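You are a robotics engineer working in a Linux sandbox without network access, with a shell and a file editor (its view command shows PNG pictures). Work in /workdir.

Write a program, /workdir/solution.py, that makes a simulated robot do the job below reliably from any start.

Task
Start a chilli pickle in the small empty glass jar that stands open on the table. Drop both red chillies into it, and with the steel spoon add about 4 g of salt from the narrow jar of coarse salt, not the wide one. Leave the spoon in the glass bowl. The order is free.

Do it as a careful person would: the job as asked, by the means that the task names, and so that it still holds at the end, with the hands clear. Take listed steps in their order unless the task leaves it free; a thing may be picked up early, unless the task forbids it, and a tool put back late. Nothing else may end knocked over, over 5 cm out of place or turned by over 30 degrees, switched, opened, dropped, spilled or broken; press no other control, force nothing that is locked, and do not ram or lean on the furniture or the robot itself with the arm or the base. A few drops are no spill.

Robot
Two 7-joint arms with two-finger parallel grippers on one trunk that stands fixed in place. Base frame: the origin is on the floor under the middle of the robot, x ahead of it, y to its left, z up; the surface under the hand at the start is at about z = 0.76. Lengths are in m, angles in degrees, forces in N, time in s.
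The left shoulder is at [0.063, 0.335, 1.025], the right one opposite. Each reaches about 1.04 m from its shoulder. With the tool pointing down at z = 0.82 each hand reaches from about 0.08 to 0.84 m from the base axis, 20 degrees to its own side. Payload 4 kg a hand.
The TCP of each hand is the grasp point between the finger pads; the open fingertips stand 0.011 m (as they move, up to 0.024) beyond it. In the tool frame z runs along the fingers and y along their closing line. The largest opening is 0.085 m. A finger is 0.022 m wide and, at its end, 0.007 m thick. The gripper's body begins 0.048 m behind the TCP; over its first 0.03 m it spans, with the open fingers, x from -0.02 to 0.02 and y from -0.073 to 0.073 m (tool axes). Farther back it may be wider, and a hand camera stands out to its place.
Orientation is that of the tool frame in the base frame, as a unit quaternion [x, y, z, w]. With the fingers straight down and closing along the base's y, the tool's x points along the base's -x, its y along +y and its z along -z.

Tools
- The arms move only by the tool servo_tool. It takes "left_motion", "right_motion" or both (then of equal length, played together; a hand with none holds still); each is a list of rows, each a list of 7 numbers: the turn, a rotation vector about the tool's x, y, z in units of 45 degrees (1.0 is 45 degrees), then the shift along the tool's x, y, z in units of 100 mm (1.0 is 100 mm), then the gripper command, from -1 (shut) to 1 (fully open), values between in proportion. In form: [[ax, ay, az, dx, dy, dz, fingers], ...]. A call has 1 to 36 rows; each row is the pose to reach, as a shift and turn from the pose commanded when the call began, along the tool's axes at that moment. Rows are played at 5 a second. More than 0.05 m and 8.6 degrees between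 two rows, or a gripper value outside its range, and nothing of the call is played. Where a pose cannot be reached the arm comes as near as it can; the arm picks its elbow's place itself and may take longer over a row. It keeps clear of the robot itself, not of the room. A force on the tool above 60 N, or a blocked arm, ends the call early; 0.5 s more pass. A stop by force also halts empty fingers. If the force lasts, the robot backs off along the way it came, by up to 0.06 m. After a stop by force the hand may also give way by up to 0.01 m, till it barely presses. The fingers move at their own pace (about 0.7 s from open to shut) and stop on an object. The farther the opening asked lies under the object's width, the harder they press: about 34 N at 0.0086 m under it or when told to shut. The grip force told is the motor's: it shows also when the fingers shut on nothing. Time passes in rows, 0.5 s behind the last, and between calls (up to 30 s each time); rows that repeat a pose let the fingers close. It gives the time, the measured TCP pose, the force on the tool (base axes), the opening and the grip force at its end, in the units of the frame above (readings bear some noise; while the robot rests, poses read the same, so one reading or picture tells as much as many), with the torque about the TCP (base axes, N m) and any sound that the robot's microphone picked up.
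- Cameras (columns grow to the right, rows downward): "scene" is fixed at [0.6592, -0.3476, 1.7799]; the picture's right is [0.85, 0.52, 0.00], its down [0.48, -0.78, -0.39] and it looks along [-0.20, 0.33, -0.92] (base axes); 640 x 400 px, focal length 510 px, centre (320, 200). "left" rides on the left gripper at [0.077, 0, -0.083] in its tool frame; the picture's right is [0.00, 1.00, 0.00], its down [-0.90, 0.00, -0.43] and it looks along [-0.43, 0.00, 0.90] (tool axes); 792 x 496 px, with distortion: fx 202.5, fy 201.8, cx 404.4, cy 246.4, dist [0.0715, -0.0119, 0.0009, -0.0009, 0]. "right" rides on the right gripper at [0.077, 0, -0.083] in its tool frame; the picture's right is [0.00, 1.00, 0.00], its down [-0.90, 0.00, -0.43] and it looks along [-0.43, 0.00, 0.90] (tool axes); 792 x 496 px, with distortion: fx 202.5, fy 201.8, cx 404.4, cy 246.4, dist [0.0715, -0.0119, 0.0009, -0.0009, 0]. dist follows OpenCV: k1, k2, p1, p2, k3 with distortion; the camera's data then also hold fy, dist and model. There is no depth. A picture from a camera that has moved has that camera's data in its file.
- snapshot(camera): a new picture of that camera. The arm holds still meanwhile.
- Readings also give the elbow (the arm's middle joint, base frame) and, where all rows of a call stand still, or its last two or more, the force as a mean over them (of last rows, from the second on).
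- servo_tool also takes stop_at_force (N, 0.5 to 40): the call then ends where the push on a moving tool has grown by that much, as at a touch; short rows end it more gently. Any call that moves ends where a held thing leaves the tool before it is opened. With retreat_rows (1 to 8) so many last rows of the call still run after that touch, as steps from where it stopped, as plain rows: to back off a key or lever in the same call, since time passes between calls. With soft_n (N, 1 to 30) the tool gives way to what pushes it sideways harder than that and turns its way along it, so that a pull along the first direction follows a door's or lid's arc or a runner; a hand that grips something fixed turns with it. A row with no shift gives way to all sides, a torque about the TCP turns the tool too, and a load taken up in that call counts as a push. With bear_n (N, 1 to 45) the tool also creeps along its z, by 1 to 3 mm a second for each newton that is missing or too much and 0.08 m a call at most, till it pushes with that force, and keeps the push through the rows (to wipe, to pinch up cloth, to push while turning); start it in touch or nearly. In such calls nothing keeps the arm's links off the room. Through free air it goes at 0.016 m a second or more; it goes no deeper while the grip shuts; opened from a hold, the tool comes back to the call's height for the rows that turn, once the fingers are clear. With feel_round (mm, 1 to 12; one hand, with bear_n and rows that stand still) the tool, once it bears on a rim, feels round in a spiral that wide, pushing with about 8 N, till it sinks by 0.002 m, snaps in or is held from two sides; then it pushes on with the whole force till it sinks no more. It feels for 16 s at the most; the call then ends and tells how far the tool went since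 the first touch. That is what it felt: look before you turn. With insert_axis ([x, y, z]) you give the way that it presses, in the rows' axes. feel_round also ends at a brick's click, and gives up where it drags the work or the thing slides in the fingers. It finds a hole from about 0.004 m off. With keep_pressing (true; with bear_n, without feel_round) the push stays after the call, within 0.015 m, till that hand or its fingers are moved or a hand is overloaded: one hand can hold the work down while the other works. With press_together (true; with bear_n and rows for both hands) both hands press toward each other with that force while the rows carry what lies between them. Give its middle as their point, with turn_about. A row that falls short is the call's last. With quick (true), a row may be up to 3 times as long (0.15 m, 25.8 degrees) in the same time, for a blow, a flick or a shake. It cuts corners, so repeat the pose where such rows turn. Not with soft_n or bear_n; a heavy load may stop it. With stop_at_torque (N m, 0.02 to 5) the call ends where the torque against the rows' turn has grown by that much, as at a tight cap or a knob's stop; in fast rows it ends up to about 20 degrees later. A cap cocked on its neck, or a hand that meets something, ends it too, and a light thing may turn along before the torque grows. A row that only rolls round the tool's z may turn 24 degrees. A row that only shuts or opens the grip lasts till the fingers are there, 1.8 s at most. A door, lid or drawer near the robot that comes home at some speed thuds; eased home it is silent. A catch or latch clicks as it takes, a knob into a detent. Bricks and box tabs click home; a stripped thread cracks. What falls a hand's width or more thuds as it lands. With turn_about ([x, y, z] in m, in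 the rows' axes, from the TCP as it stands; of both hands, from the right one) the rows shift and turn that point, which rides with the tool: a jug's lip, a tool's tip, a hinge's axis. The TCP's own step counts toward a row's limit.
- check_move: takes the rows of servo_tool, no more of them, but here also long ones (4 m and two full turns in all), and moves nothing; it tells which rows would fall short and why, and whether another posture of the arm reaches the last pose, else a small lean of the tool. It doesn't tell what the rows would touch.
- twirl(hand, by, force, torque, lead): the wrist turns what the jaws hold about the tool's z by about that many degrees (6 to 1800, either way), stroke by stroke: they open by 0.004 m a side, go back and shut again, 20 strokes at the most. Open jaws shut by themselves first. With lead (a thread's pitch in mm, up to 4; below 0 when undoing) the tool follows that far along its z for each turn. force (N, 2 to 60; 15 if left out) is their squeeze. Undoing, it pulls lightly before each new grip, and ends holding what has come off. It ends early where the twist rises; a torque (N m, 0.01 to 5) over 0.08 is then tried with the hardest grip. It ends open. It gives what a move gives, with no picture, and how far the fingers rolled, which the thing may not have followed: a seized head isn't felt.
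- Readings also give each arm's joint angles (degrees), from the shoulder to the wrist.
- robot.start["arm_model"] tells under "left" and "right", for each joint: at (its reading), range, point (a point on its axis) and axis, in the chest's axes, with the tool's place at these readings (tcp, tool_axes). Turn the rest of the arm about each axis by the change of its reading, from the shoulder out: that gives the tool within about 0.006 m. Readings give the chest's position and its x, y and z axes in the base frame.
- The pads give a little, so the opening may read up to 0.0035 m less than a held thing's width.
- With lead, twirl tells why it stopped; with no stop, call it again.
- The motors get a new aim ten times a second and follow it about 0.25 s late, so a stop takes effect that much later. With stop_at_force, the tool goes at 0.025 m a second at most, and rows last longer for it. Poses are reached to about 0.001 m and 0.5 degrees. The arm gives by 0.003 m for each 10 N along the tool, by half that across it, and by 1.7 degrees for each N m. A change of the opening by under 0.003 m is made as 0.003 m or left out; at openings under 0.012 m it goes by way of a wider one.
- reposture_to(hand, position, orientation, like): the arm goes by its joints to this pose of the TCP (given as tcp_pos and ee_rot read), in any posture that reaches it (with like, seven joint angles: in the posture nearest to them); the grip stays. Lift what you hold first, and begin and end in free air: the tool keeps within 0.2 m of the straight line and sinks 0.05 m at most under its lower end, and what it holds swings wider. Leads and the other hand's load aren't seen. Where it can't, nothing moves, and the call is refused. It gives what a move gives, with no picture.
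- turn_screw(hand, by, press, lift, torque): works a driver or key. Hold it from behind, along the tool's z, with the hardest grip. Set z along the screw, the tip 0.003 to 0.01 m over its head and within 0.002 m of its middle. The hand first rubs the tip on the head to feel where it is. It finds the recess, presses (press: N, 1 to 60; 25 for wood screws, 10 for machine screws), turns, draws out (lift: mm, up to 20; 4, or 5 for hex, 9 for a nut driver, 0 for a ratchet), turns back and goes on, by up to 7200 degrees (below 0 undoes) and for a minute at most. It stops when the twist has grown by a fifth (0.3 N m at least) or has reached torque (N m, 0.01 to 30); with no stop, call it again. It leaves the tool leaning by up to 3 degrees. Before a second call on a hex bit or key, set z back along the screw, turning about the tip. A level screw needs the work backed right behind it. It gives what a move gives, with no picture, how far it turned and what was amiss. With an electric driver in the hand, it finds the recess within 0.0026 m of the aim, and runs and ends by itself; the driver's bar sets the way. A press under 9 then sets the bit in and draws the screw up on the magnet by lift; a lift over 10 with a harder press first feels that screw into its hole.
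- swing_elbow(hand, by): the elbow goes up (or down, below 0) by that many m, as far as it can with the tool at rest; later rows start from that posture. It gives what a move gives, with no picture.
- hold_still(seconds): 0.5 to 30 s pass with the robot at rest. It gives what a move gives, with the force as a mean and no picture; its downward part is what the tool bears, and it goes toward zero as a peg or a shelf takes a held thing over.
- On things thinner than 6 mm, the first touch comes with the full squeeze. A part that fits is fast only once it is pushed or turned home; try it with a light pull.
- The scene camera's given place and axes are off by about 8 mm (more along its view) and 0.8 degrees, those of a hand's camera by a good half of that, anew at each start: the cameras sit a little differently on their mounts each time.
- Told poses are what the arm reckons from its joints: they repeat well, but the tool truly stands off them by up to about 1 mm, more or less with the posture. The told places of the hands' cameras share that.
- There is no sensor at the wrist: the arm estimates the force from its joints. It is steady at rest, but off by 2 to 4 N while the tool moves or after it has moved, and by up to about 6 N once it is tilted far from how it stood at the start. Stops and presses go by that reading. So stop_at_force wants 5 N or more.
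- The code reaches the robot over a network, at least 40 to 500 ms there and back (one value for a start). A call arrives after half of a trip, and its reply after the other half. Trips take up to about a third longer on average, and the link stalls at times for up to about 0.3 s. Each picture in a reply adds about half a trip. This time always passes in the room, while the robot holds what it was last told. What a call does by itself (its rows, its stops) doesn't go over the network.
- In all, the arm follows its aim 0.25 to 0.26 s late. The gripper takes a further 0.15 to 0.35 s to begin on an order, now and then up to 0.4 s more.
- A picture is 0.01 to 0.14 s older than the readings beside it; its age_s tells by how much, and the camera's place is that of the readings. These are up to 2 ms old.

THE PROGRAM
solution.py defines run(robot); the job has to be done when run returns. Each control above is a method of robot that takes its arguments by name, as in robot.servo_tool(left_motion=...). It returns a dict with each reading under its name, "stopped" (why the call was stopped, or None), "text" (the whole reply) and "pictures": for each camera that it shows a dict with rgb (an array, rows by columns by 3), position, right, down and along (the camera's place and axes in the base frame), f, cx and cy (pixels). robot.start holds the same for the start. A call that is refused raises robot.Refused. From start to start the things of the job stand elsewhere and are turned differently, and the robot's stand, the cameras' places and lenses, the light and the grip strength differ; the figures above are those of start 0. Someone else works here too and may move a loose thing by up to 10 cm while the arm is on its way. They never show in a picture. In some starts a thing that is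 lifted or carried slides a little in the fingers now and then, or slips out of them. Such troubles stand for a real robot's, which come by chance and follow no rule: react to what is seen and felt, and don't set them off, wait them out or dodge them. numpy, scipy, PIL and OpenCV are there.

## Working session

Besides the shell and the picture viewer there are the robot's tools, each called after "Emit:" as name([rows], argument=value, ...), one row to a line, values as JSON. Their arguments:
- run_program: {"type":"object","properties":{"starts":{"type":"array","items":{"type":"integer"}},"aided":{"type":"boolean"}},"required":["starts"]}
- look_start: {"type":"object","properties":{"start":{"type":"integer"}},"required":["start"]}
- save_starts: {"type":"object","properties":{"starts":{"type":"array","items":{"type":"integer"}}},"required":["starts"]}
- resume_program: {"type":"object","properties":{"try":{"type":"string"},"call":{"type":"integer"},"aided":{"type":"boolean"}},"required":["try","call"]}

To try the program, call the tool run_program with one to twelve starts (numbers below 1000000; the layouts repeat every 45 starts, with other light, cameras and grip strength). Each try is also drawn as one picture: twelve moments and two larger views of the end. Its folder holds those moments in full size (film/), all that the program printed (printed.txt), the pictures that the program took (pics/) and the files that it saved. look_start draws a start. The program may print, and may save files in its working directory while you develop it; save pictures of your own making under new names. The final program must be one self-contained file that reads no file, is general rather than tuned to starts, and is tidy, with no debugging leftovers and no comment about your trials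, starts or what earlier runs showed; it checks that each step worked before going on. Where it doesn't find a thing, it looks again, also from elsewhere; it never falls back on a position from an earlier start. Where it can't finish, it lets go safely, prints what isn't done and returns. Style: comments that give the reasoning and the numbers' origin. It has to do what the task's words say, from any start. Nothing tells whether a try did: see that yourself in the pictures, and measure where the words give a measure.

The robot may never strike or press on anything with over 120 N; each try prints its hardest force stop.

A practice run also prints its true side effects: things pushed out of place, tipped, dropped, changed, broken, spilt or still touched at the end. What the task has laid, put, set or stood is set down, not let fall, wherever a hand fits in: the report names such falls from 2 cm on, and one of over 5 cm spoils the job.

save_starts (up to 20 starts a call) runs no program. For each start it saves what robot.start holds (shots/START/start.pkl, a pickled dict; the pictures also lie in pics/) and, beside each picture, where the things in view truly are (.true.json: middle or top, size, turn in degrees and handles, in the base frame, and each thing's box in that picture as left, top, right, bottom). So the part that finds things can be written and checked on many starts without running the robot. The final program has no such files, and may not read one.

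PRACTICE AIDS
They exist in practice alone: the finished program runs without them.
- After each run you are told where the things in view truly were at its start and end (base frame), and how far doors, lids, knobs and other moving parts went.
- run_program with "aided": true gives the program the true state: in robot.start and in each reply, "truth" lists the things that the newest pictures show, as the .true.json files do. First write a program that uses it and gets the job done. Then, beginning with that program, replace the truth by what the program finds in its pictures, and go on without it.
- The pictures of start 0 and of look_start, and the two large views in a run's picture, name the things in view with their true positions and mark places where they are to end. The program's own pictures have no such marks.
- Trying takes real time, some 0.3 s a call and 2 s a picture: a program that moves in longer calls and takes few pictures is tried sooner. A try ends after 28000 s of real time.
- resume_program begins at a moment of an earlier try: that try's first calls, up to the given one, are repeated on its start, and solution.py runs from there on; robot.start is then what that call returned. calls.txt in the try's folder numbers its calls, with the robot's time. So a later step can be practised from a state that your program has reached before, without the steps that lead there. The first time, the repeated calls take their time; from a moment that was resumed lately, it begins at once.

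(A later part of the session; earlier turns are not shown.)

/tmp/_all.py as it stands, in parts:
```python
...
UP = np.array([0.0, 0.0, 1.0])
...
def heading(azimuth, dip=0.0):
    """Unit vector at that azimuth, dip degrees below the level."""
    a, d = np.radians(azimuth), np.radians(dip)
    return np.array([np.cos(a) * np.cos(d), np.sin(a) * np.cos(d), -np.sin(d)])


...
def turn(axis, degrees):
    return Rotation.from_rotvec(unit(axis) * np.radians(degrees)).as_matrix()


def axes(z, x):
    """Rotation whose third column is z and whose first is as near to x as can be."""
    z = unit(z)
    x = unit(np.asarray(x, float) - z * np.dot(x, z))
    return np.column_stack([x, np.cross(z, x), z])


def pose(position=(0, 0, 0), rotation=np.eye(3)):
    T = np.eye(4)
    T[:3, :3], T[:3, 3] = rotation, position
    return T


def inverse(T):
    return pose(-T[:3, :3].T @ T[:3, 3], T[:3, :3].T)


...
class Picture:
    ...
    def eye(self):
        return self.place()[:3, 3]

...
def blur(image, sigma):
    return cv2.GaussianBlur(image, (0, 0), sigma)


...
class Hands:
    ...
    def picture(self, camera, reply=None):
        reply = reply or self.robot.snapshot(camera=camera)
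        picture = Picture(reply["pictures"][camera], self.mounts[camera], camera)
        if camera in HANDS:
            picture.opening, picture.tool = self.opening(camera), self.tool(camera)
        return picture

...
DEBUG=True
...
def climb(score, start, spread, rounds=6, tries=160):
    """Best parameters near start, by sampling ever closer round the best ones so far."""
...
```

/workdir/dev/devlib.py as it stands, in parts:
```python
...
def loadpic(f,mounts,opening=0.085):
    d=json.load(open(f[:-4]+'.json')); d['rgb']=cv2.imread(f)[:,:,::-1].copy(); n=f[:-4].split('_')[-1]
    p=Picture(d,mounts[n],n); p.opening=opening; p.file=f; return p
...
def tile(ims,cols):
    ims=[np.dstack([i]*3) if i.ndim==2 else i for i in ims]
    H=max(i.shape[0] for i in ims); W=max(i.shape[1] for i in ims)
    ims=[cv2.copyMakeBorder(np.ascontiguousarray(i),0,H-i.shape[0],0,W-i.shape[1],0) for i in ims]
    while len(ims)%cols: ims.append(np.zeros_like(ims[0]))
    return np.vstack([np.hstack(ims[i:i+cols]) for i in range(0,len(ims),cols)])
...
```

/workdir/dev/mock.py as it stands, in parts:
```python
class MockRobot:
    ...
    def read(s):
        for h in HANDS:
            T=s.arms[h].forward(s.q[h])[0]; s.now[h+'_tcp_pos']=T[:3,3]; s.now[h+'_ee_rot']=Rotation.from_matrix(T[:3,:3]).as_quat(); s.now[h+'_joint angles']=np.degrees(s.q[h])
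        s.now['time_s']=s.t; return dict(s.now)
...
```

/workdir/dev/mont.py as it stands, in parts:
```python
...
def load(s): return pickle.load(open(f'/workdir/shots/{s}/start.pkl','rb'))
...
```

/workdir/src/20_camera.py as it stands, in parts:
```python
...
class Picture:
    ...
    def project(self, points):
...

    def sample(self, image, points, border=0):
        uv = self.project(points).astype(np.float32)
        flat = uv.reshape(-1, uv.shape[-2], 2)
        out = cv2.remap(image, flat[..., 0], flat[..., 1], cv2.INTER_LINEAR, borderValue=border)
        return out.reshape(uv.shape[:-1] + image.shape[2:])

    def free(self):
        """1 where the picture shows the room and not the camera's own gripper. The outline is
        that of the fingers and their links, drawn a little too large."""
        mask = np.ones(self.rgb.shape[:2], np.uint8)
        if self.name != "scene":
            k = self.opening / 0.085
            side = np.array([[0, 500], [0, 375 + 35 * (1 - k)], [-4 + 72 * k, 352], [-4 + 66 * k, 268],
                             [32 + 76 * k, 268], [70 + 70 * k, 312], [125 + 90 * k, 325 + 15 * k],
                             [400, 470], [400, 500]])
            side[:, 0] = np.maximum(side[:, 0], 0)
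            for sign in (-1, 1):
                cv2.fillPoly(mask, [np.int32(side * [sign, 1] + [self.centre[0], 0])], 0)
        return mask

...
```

View /workdir/view/a.png

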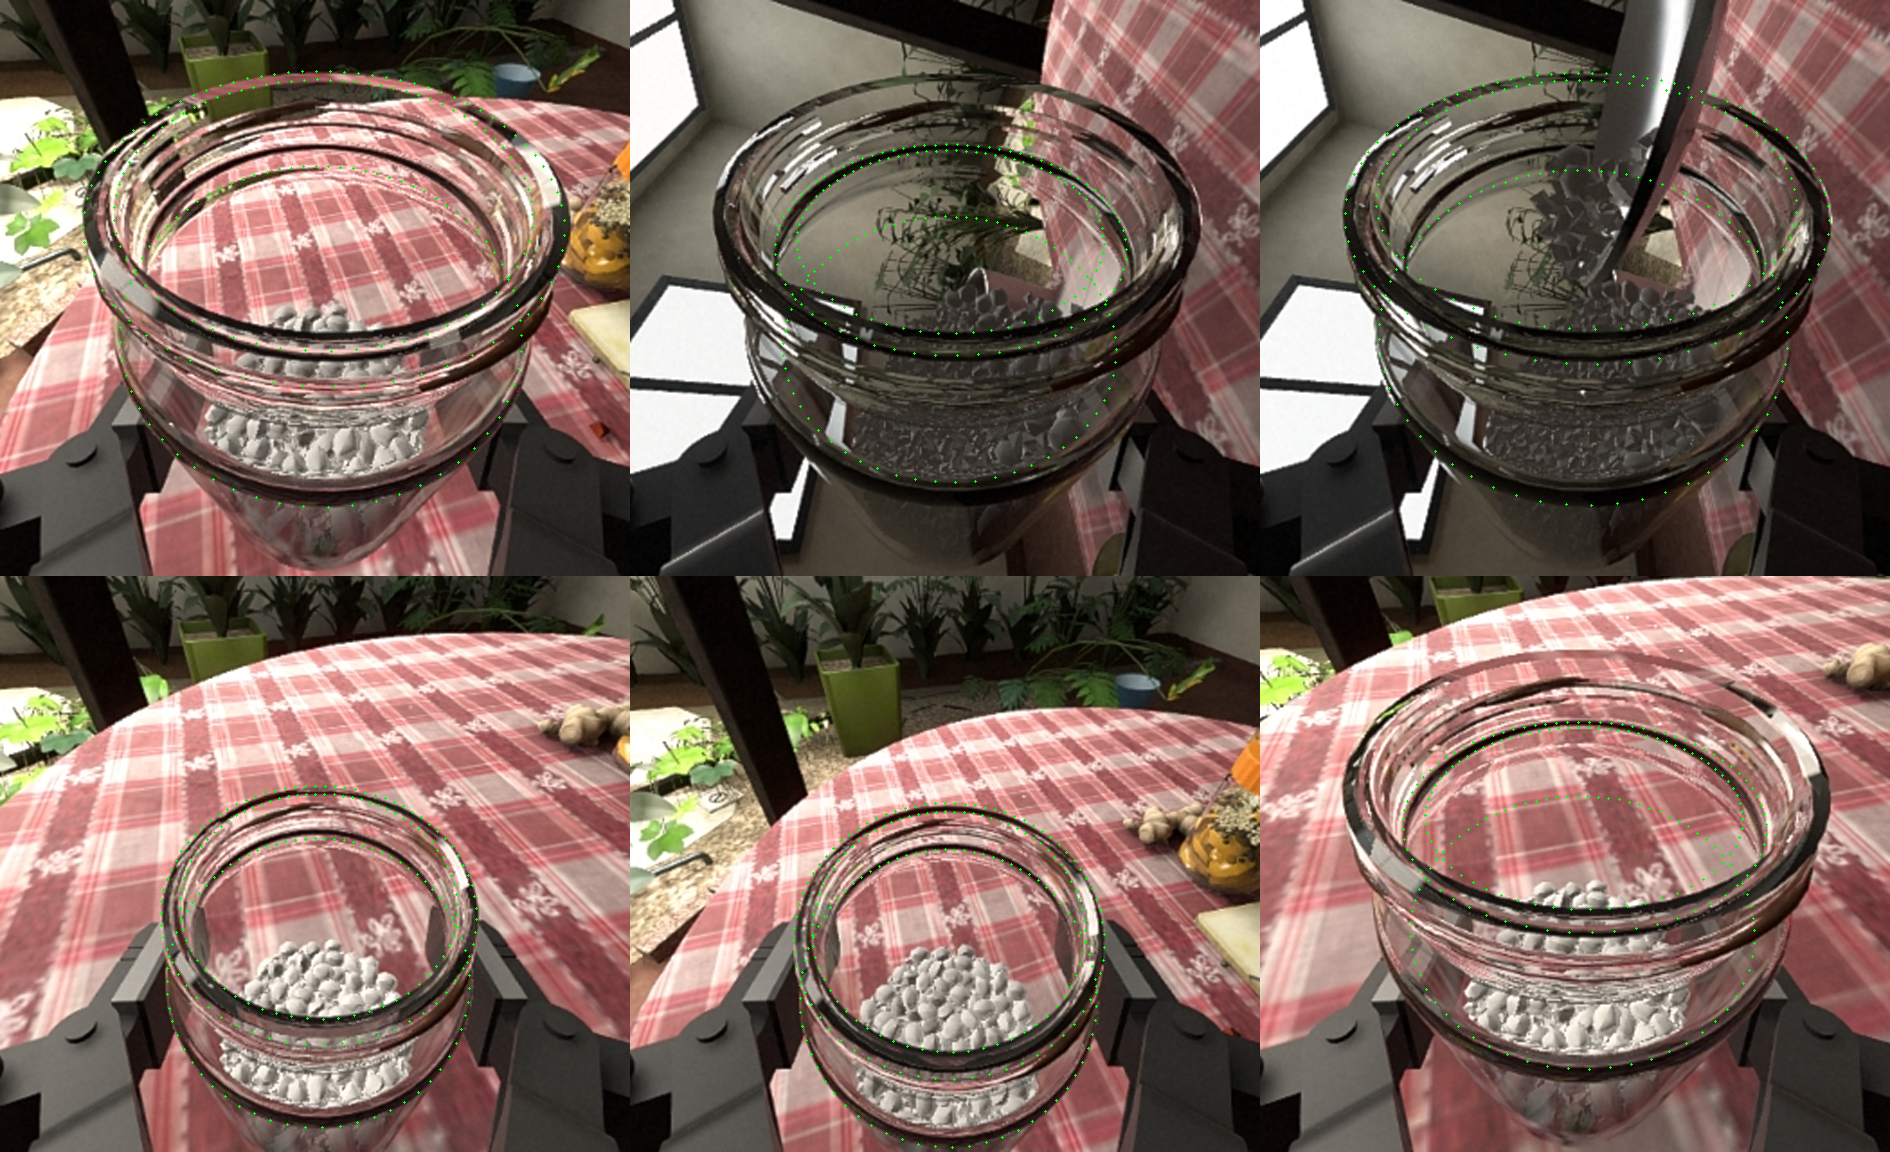

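```bash
cd /workdir && python3 - <<'E'
s=open('src/20_camera.py').read()
a=s.index("    def sample("); b=s.index("    def free(")
s=s[:a]+'''    def sample(self, image, points):
        pixels = self.project(points).astype(np.float32)
        count = pixels.size // 2
        flat = np.resize(pixels, (-(-count // 512), 512, 2))        # remap takes no very long rows
        values = cv2.remap(image, flat, None, cv2.INTER_LINEAR).reshape((-1,) + image.shape[2:])
        return values[:count].reshape(pixels.shape[:-1] + image.shape[2:])

'''+s[b:]
open('src/20_camera.py','w').write(s)
E
python3 /tmp/t.py
```

```text
[ 6.66000e-02  7.00000e-04 -2.57000e-02  2.18348e+01] 0.6387976422967545
[ 6.65000e-02  9.00000e-04 -2.53000e-02  2.25751e+01] 0.5912977878926421
[ 6.6500e-02  7.0000e-04 -2.5400e-02  2.2201e+01] 0.4502804515256647
[ 3.63000e-02  2.00000e-04 -1.34000e-02  1.80154e+01] 0.7271291607850894
[ 6.66000e-02  6.00000e-04 -2.57000e-02  2.19894e+01] 0.5830683832605631
[ 6.65000e-02  5.00000e-04 -2.55000e-02  2.21925e+01] 0.5846885983880363
```

View /workdir/view/a.png

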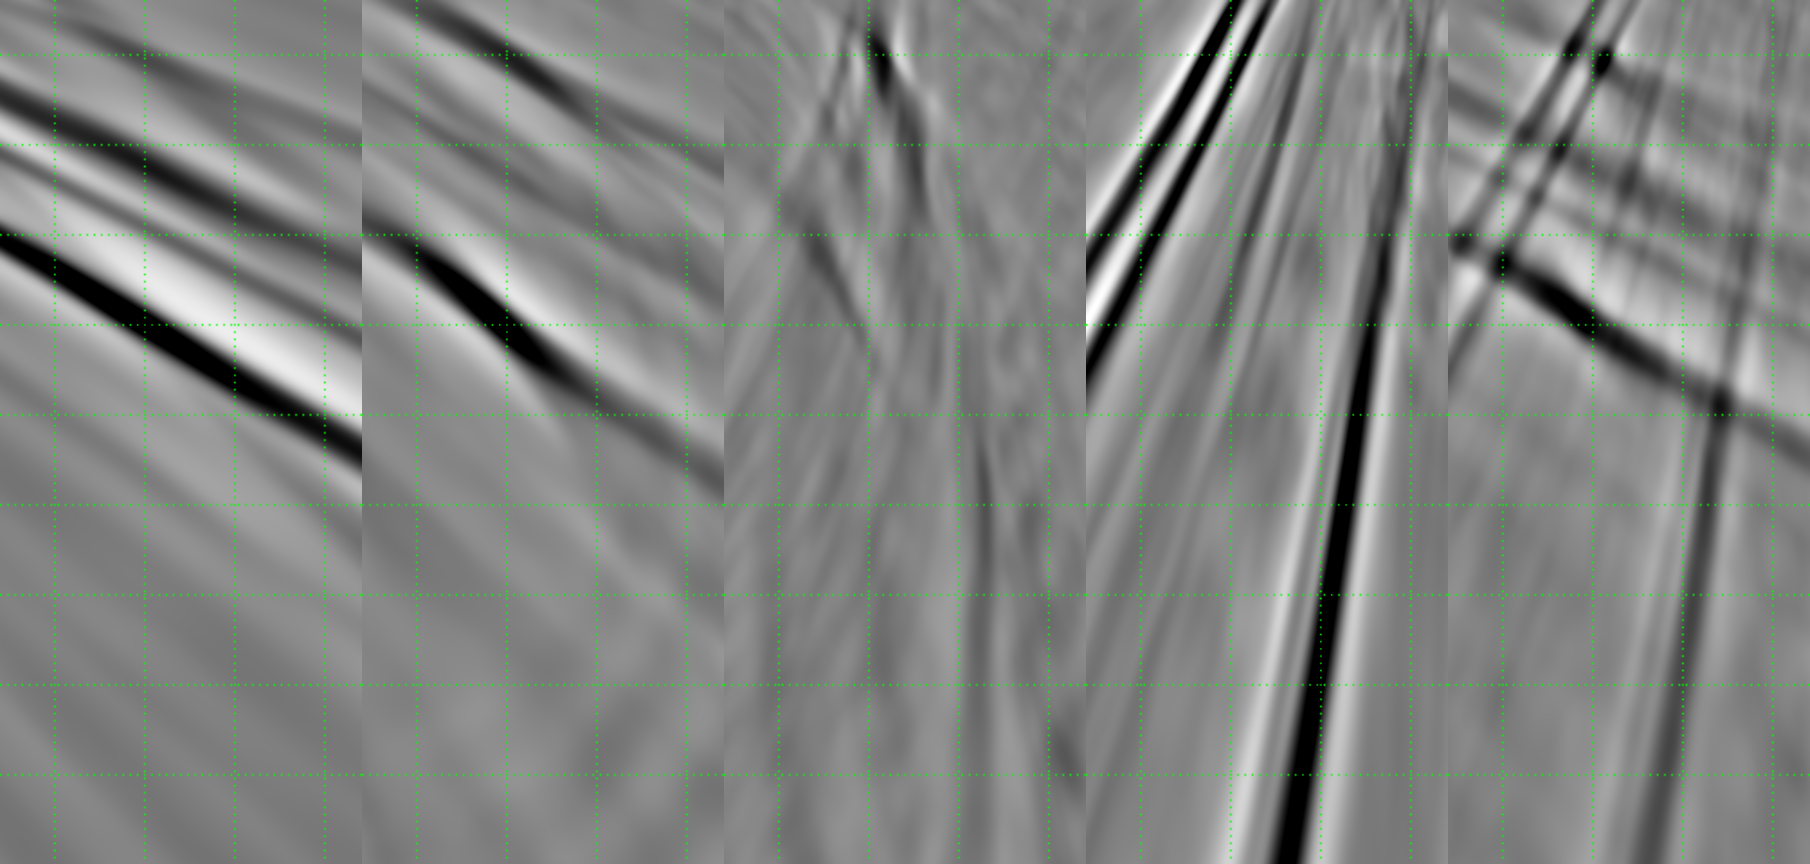

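```bash
cd /workdir && cat > src/47_jar.py <<'E'


# The salt jar's frame: origin in the middle of its mouth, z up its axis, x away from the hand.
JAR_HEIGHT = 0.1225
# Seen from the hand that holds it, the glass draws dark lines along the rim, the far side of the
# neck's foot and the near side of the shoulder. Rows: radius, depth under the rim, from and to (degrees).
JAR_LINES = ((0.0303, 0, -180, 180), (0.029, 0.0145, -80, 80), (0.0362, 0.027, 125, 235))
JAR_RIM_EDGES = ((0.0313, 0, -180, 180), (0.028, 0, -180, 180))


def held_jar_poses(x):
    """Poses in the tool frame from rows of: the mouth (3) and the axis' lean back toward the hand."""
    poses = np.tile(np.eye(4), (len(x), 1, 1))
    poses[:, :3, :3] = Rotation.from_euler("Y", x[:, 3], degrees=True).as_matrix() @ axes([1, 0, 0], [0, 0, 1])
    poses[:, :3, 3] = x[:, :3]
    return poses


def fit_held_jar(picture, guess):
    """The jar's pose in the hand, from that hand's own picture, and how well it fits (up to 1)."""
    grey = np.log(picture.rgb.astype(np.float32).mean(2) + 10)
    dark = np.tanh((blur(grey, 6) - blur(grey, 1.8)) / 0.25)
    slope = np.dstack([cv2.Sobel(blur(grey, 1), cv2.CV_32F, a, b, scale=1 / 8) for a, b in ((1, 0), (0, 1))])

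    def arcs(x, rows, ahead=0.0):
        points = np.array([r * heading(np.linspace(a, b, 48) + ahead, np.zeros(48)).T - d * UP for r, d, a, b in rows])
        poses = (picture.tool @ held_jar_poses(x))[:, None]
        return points @ poses[..., :3, :3].swapaxes(-1, -2) + poses[..., None, :3, 3]

    def lines(x):
        return picture.sample(dark, arcs(x, JAR_LINES)).mean((1, 2))

    def edges(x):
        points = arcs(x, JAR_RIM_EDGES)
        run = picture.project(arcs(x, JAR_RIM_EDGES, 1.0)) - picture.project(points)
        run /= np.linalg.norm(run, axis=-1, keepdims=True)
        g = picture.sample(slope, points)
        across, along = np.abs(g[..., 0] * run[..., 1] - g[..., 1] * run[..., 0]), np.abs(np.sum(g * run, -1))
        return np.tanh((across - 2 * along) / 0.12).mean((1, 2))

    # A jar that slides turns about the pads, which lie at the TCP, and moves along its axis or out of them.
    lean = np.degrees(np.arctan2(-guess[2, 2], guess[0, 2]))
    trials = np.array([[*turn([0, 1, 0], more) @ (guess[:3, 3] + up * guess[:3, 2] + out * guess[:3, 0]), lean + more]
                       for more in np.arange(-16, 16.1, 1) for up in np.arange(-0.018, 0.0101, 0.001)
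                       for out in np.arange(-0.006, 0.0061, 0.002)])
    starts = [[*guess[:3, 3], lean], *trials[np.argsort(-lines(trials))[:40:8]]]
    fits = [climb(lambda x: (edges(x) + lines(x)) / 2, start, [0.0007, 0.0007, 0.0007, 1.2], tries=120) for start in starts]
    best, fit = max(fits, key=lambda found: found[1])
    if DEBUG: print('   held jar', best.round(4), round(fit, 2), [round(f, 2) for _, f in fits])
    return held_jar_poses(best[None])[0], fit
E
cat > /tmp/t.py <<'E'
exec(open('/workdir/dev/devlib.py').read())
np.set_printoptions(suppress=True)
m=pickle.load(open('/workdir/dev/mount2.pkl','rb'))
CAM=pose([0.077,0,-0.083],np.array([[0,1,0],[-0.9018,0,-0.4321],[-0.4321,0,0.9018]]).T)
rng=np.random.default_rng(1)
for f,c,lean in [('008_start2/pics/041_left',(0.0091,0.0008,-0.0014),22),('008_start2/pics/046_left',(0.0087,0.0009,-0.001),22),('008_start2/pics/058_left',(0.0087,0.0009,-0.001),22),('008_start2/pics/053_left',(0.0087,0.0009,-0.001),22),('006_start2/pics/033_left',(-0.023,0,0.0074),18),('006_start2/pics/035_left',(-0.023,0,0.0074),18),('007_start2/pics/034_left',(0.0091,0.0008,-0.0014),22)]:
    p=loadpic('/workdir/runs/'+f+'.png',m,0.074); p.tool=p.told@inverse(CAM); print(f)
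    for k in range(3):
        l=lean+rng.uniform(-8,8)*(k>0)
        a=np.array([np.cos(np.radians(l)),0,-np.sin(np.radians(l))]); G=held_jar_poses(np.array([[*(c+a*(0.0613+rng.uniform(-.003,.01)*(k>0))+rng.normal(0,.001,3)),l]]))[0]
        t=time.time(); J,fit=fit_held_jar(p,G)
print(time.time()-t)
E
python3 /tmp/t.py
```

```text
008_start2/pics/041_left
   held jar [ 0.0665  0.0006 -0.0257 22.4358] 0.59 [0.58, 0.19, 0.59, 0.18, 0.25, 0.25]
   held jar [ 0.0665  0.0006 -0.0257 22.3617] 0.59 [0.03, 0.59, 0.59, 0.52, 0.22, 0.59]
   held jar [ 0.0665  0.0006 -0.0257 22.4264] 0.59 [0.33, 0.59, 0.43, 0.48, 0.19, 0.25]
008_start2/pics/046_left
   held jar [ 0.0665  0.0005 -0.0257 22.4828] 0.66 [0.66, 0.66, 0.53, 0.28, 0.52, 0.33]
   held jar [ 0.0665  0.0005 -0.0256 22.3862] 0.66 [0.33, 0.66, 0.43, 0.57, 0.45, 0.42]
   held jar [ 0.0665  0.0004 -0.0256 22.5173] 0.66 [0.4, 0.66, 0.28, 0.52, 0.59, 0.34]
008_start2/pics/058_left
   held jar [ 0.0661  0.0009 -0.0255 23.1571] 0.47 [0.47, 0.13, 0.13, 0.14, 0.11, 0.14]
   held jar [ 0.0665  0.0005 -0.0257 22.2579] 0.55 [0.22, 0.55, 0.43, 0.16, 0.16, 0.2]
   held jar [ 0.0665  0.0005 -0.0257 22.2211] 0.55 [0.27, 0.55, 0.55, 0.36, 0.55, 0.41]
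008_start2/pics/053_left
   held jar [ 0.0664  0.0004 -0.0256 22.6004] 0.62 [0.62, 0.43, 0.62, 0.43, 0.21, 0.26]
   held jar [ 0.0664  0.0004 -0.0256 22.5903] 0.62 [0.49, 0.62, 0.44, 0.22, 0.27, 0.29]
   held jar [ 0.0664  0.0004 -0.0256 22.6439] 0.62 [0.09, 0.61, 0.62, 0.32, 0.31, 0.62]
006_start2/pics/033_left
   held jar [ 0.0365  0.0002 -0.0135 17.9294] 0.74 [0.74, 0.74, 0.74, 0.46, 0.41, 0.41]
   held jar [ 0.0365  0.0003 -0.0135 17.9186] 0.74 [0.01, 0.49, 0.74, 0.51, 0.61, 0.38]
   held jar [ 0.0364  0.0002 -0.0135 17.8951] 0.74 [0.22, 0.66, 0.74, 0.61, 0.61, 0.74]
006_start2/pics/035_left
   held jar [ 0.0308  0.0002 -0.0145 20.2293] 0.82 [0.77, 0.82, 0.82, 0.82, 0.54, 0.64]
   held jar [0.0309 0.0007 0.0028 4.8781] 0.55 [0.18, 0.53, 0.55, 0.55, 0.55, 0.55]
   held jar [ 0.0308  0.0002 -0.0145 20.286 ] 0.82 [0.82, 0.82, 0.82, 0.5, 0.65, 0.82]
007_start2/pics/034_left
   held jar [ 0.0666  0.0006 -0.0257 22.1326] 0.67 [0.66, 0.67, 0.54, 0.29, 0.28, 0.53]
   held jar [ 0.0666  0.0006 -0.0257 22.053 ] 0.67 [0.3, 0.67, 0.39, 0.31, 0.3, 0.52]
   held jar [ 0.0672  0.0005 -0.0253 20.582 ] 0.57 [0.08, 0.57, 0.42, 0.54, 0.27, 0.25]
0.26688075065612793
```

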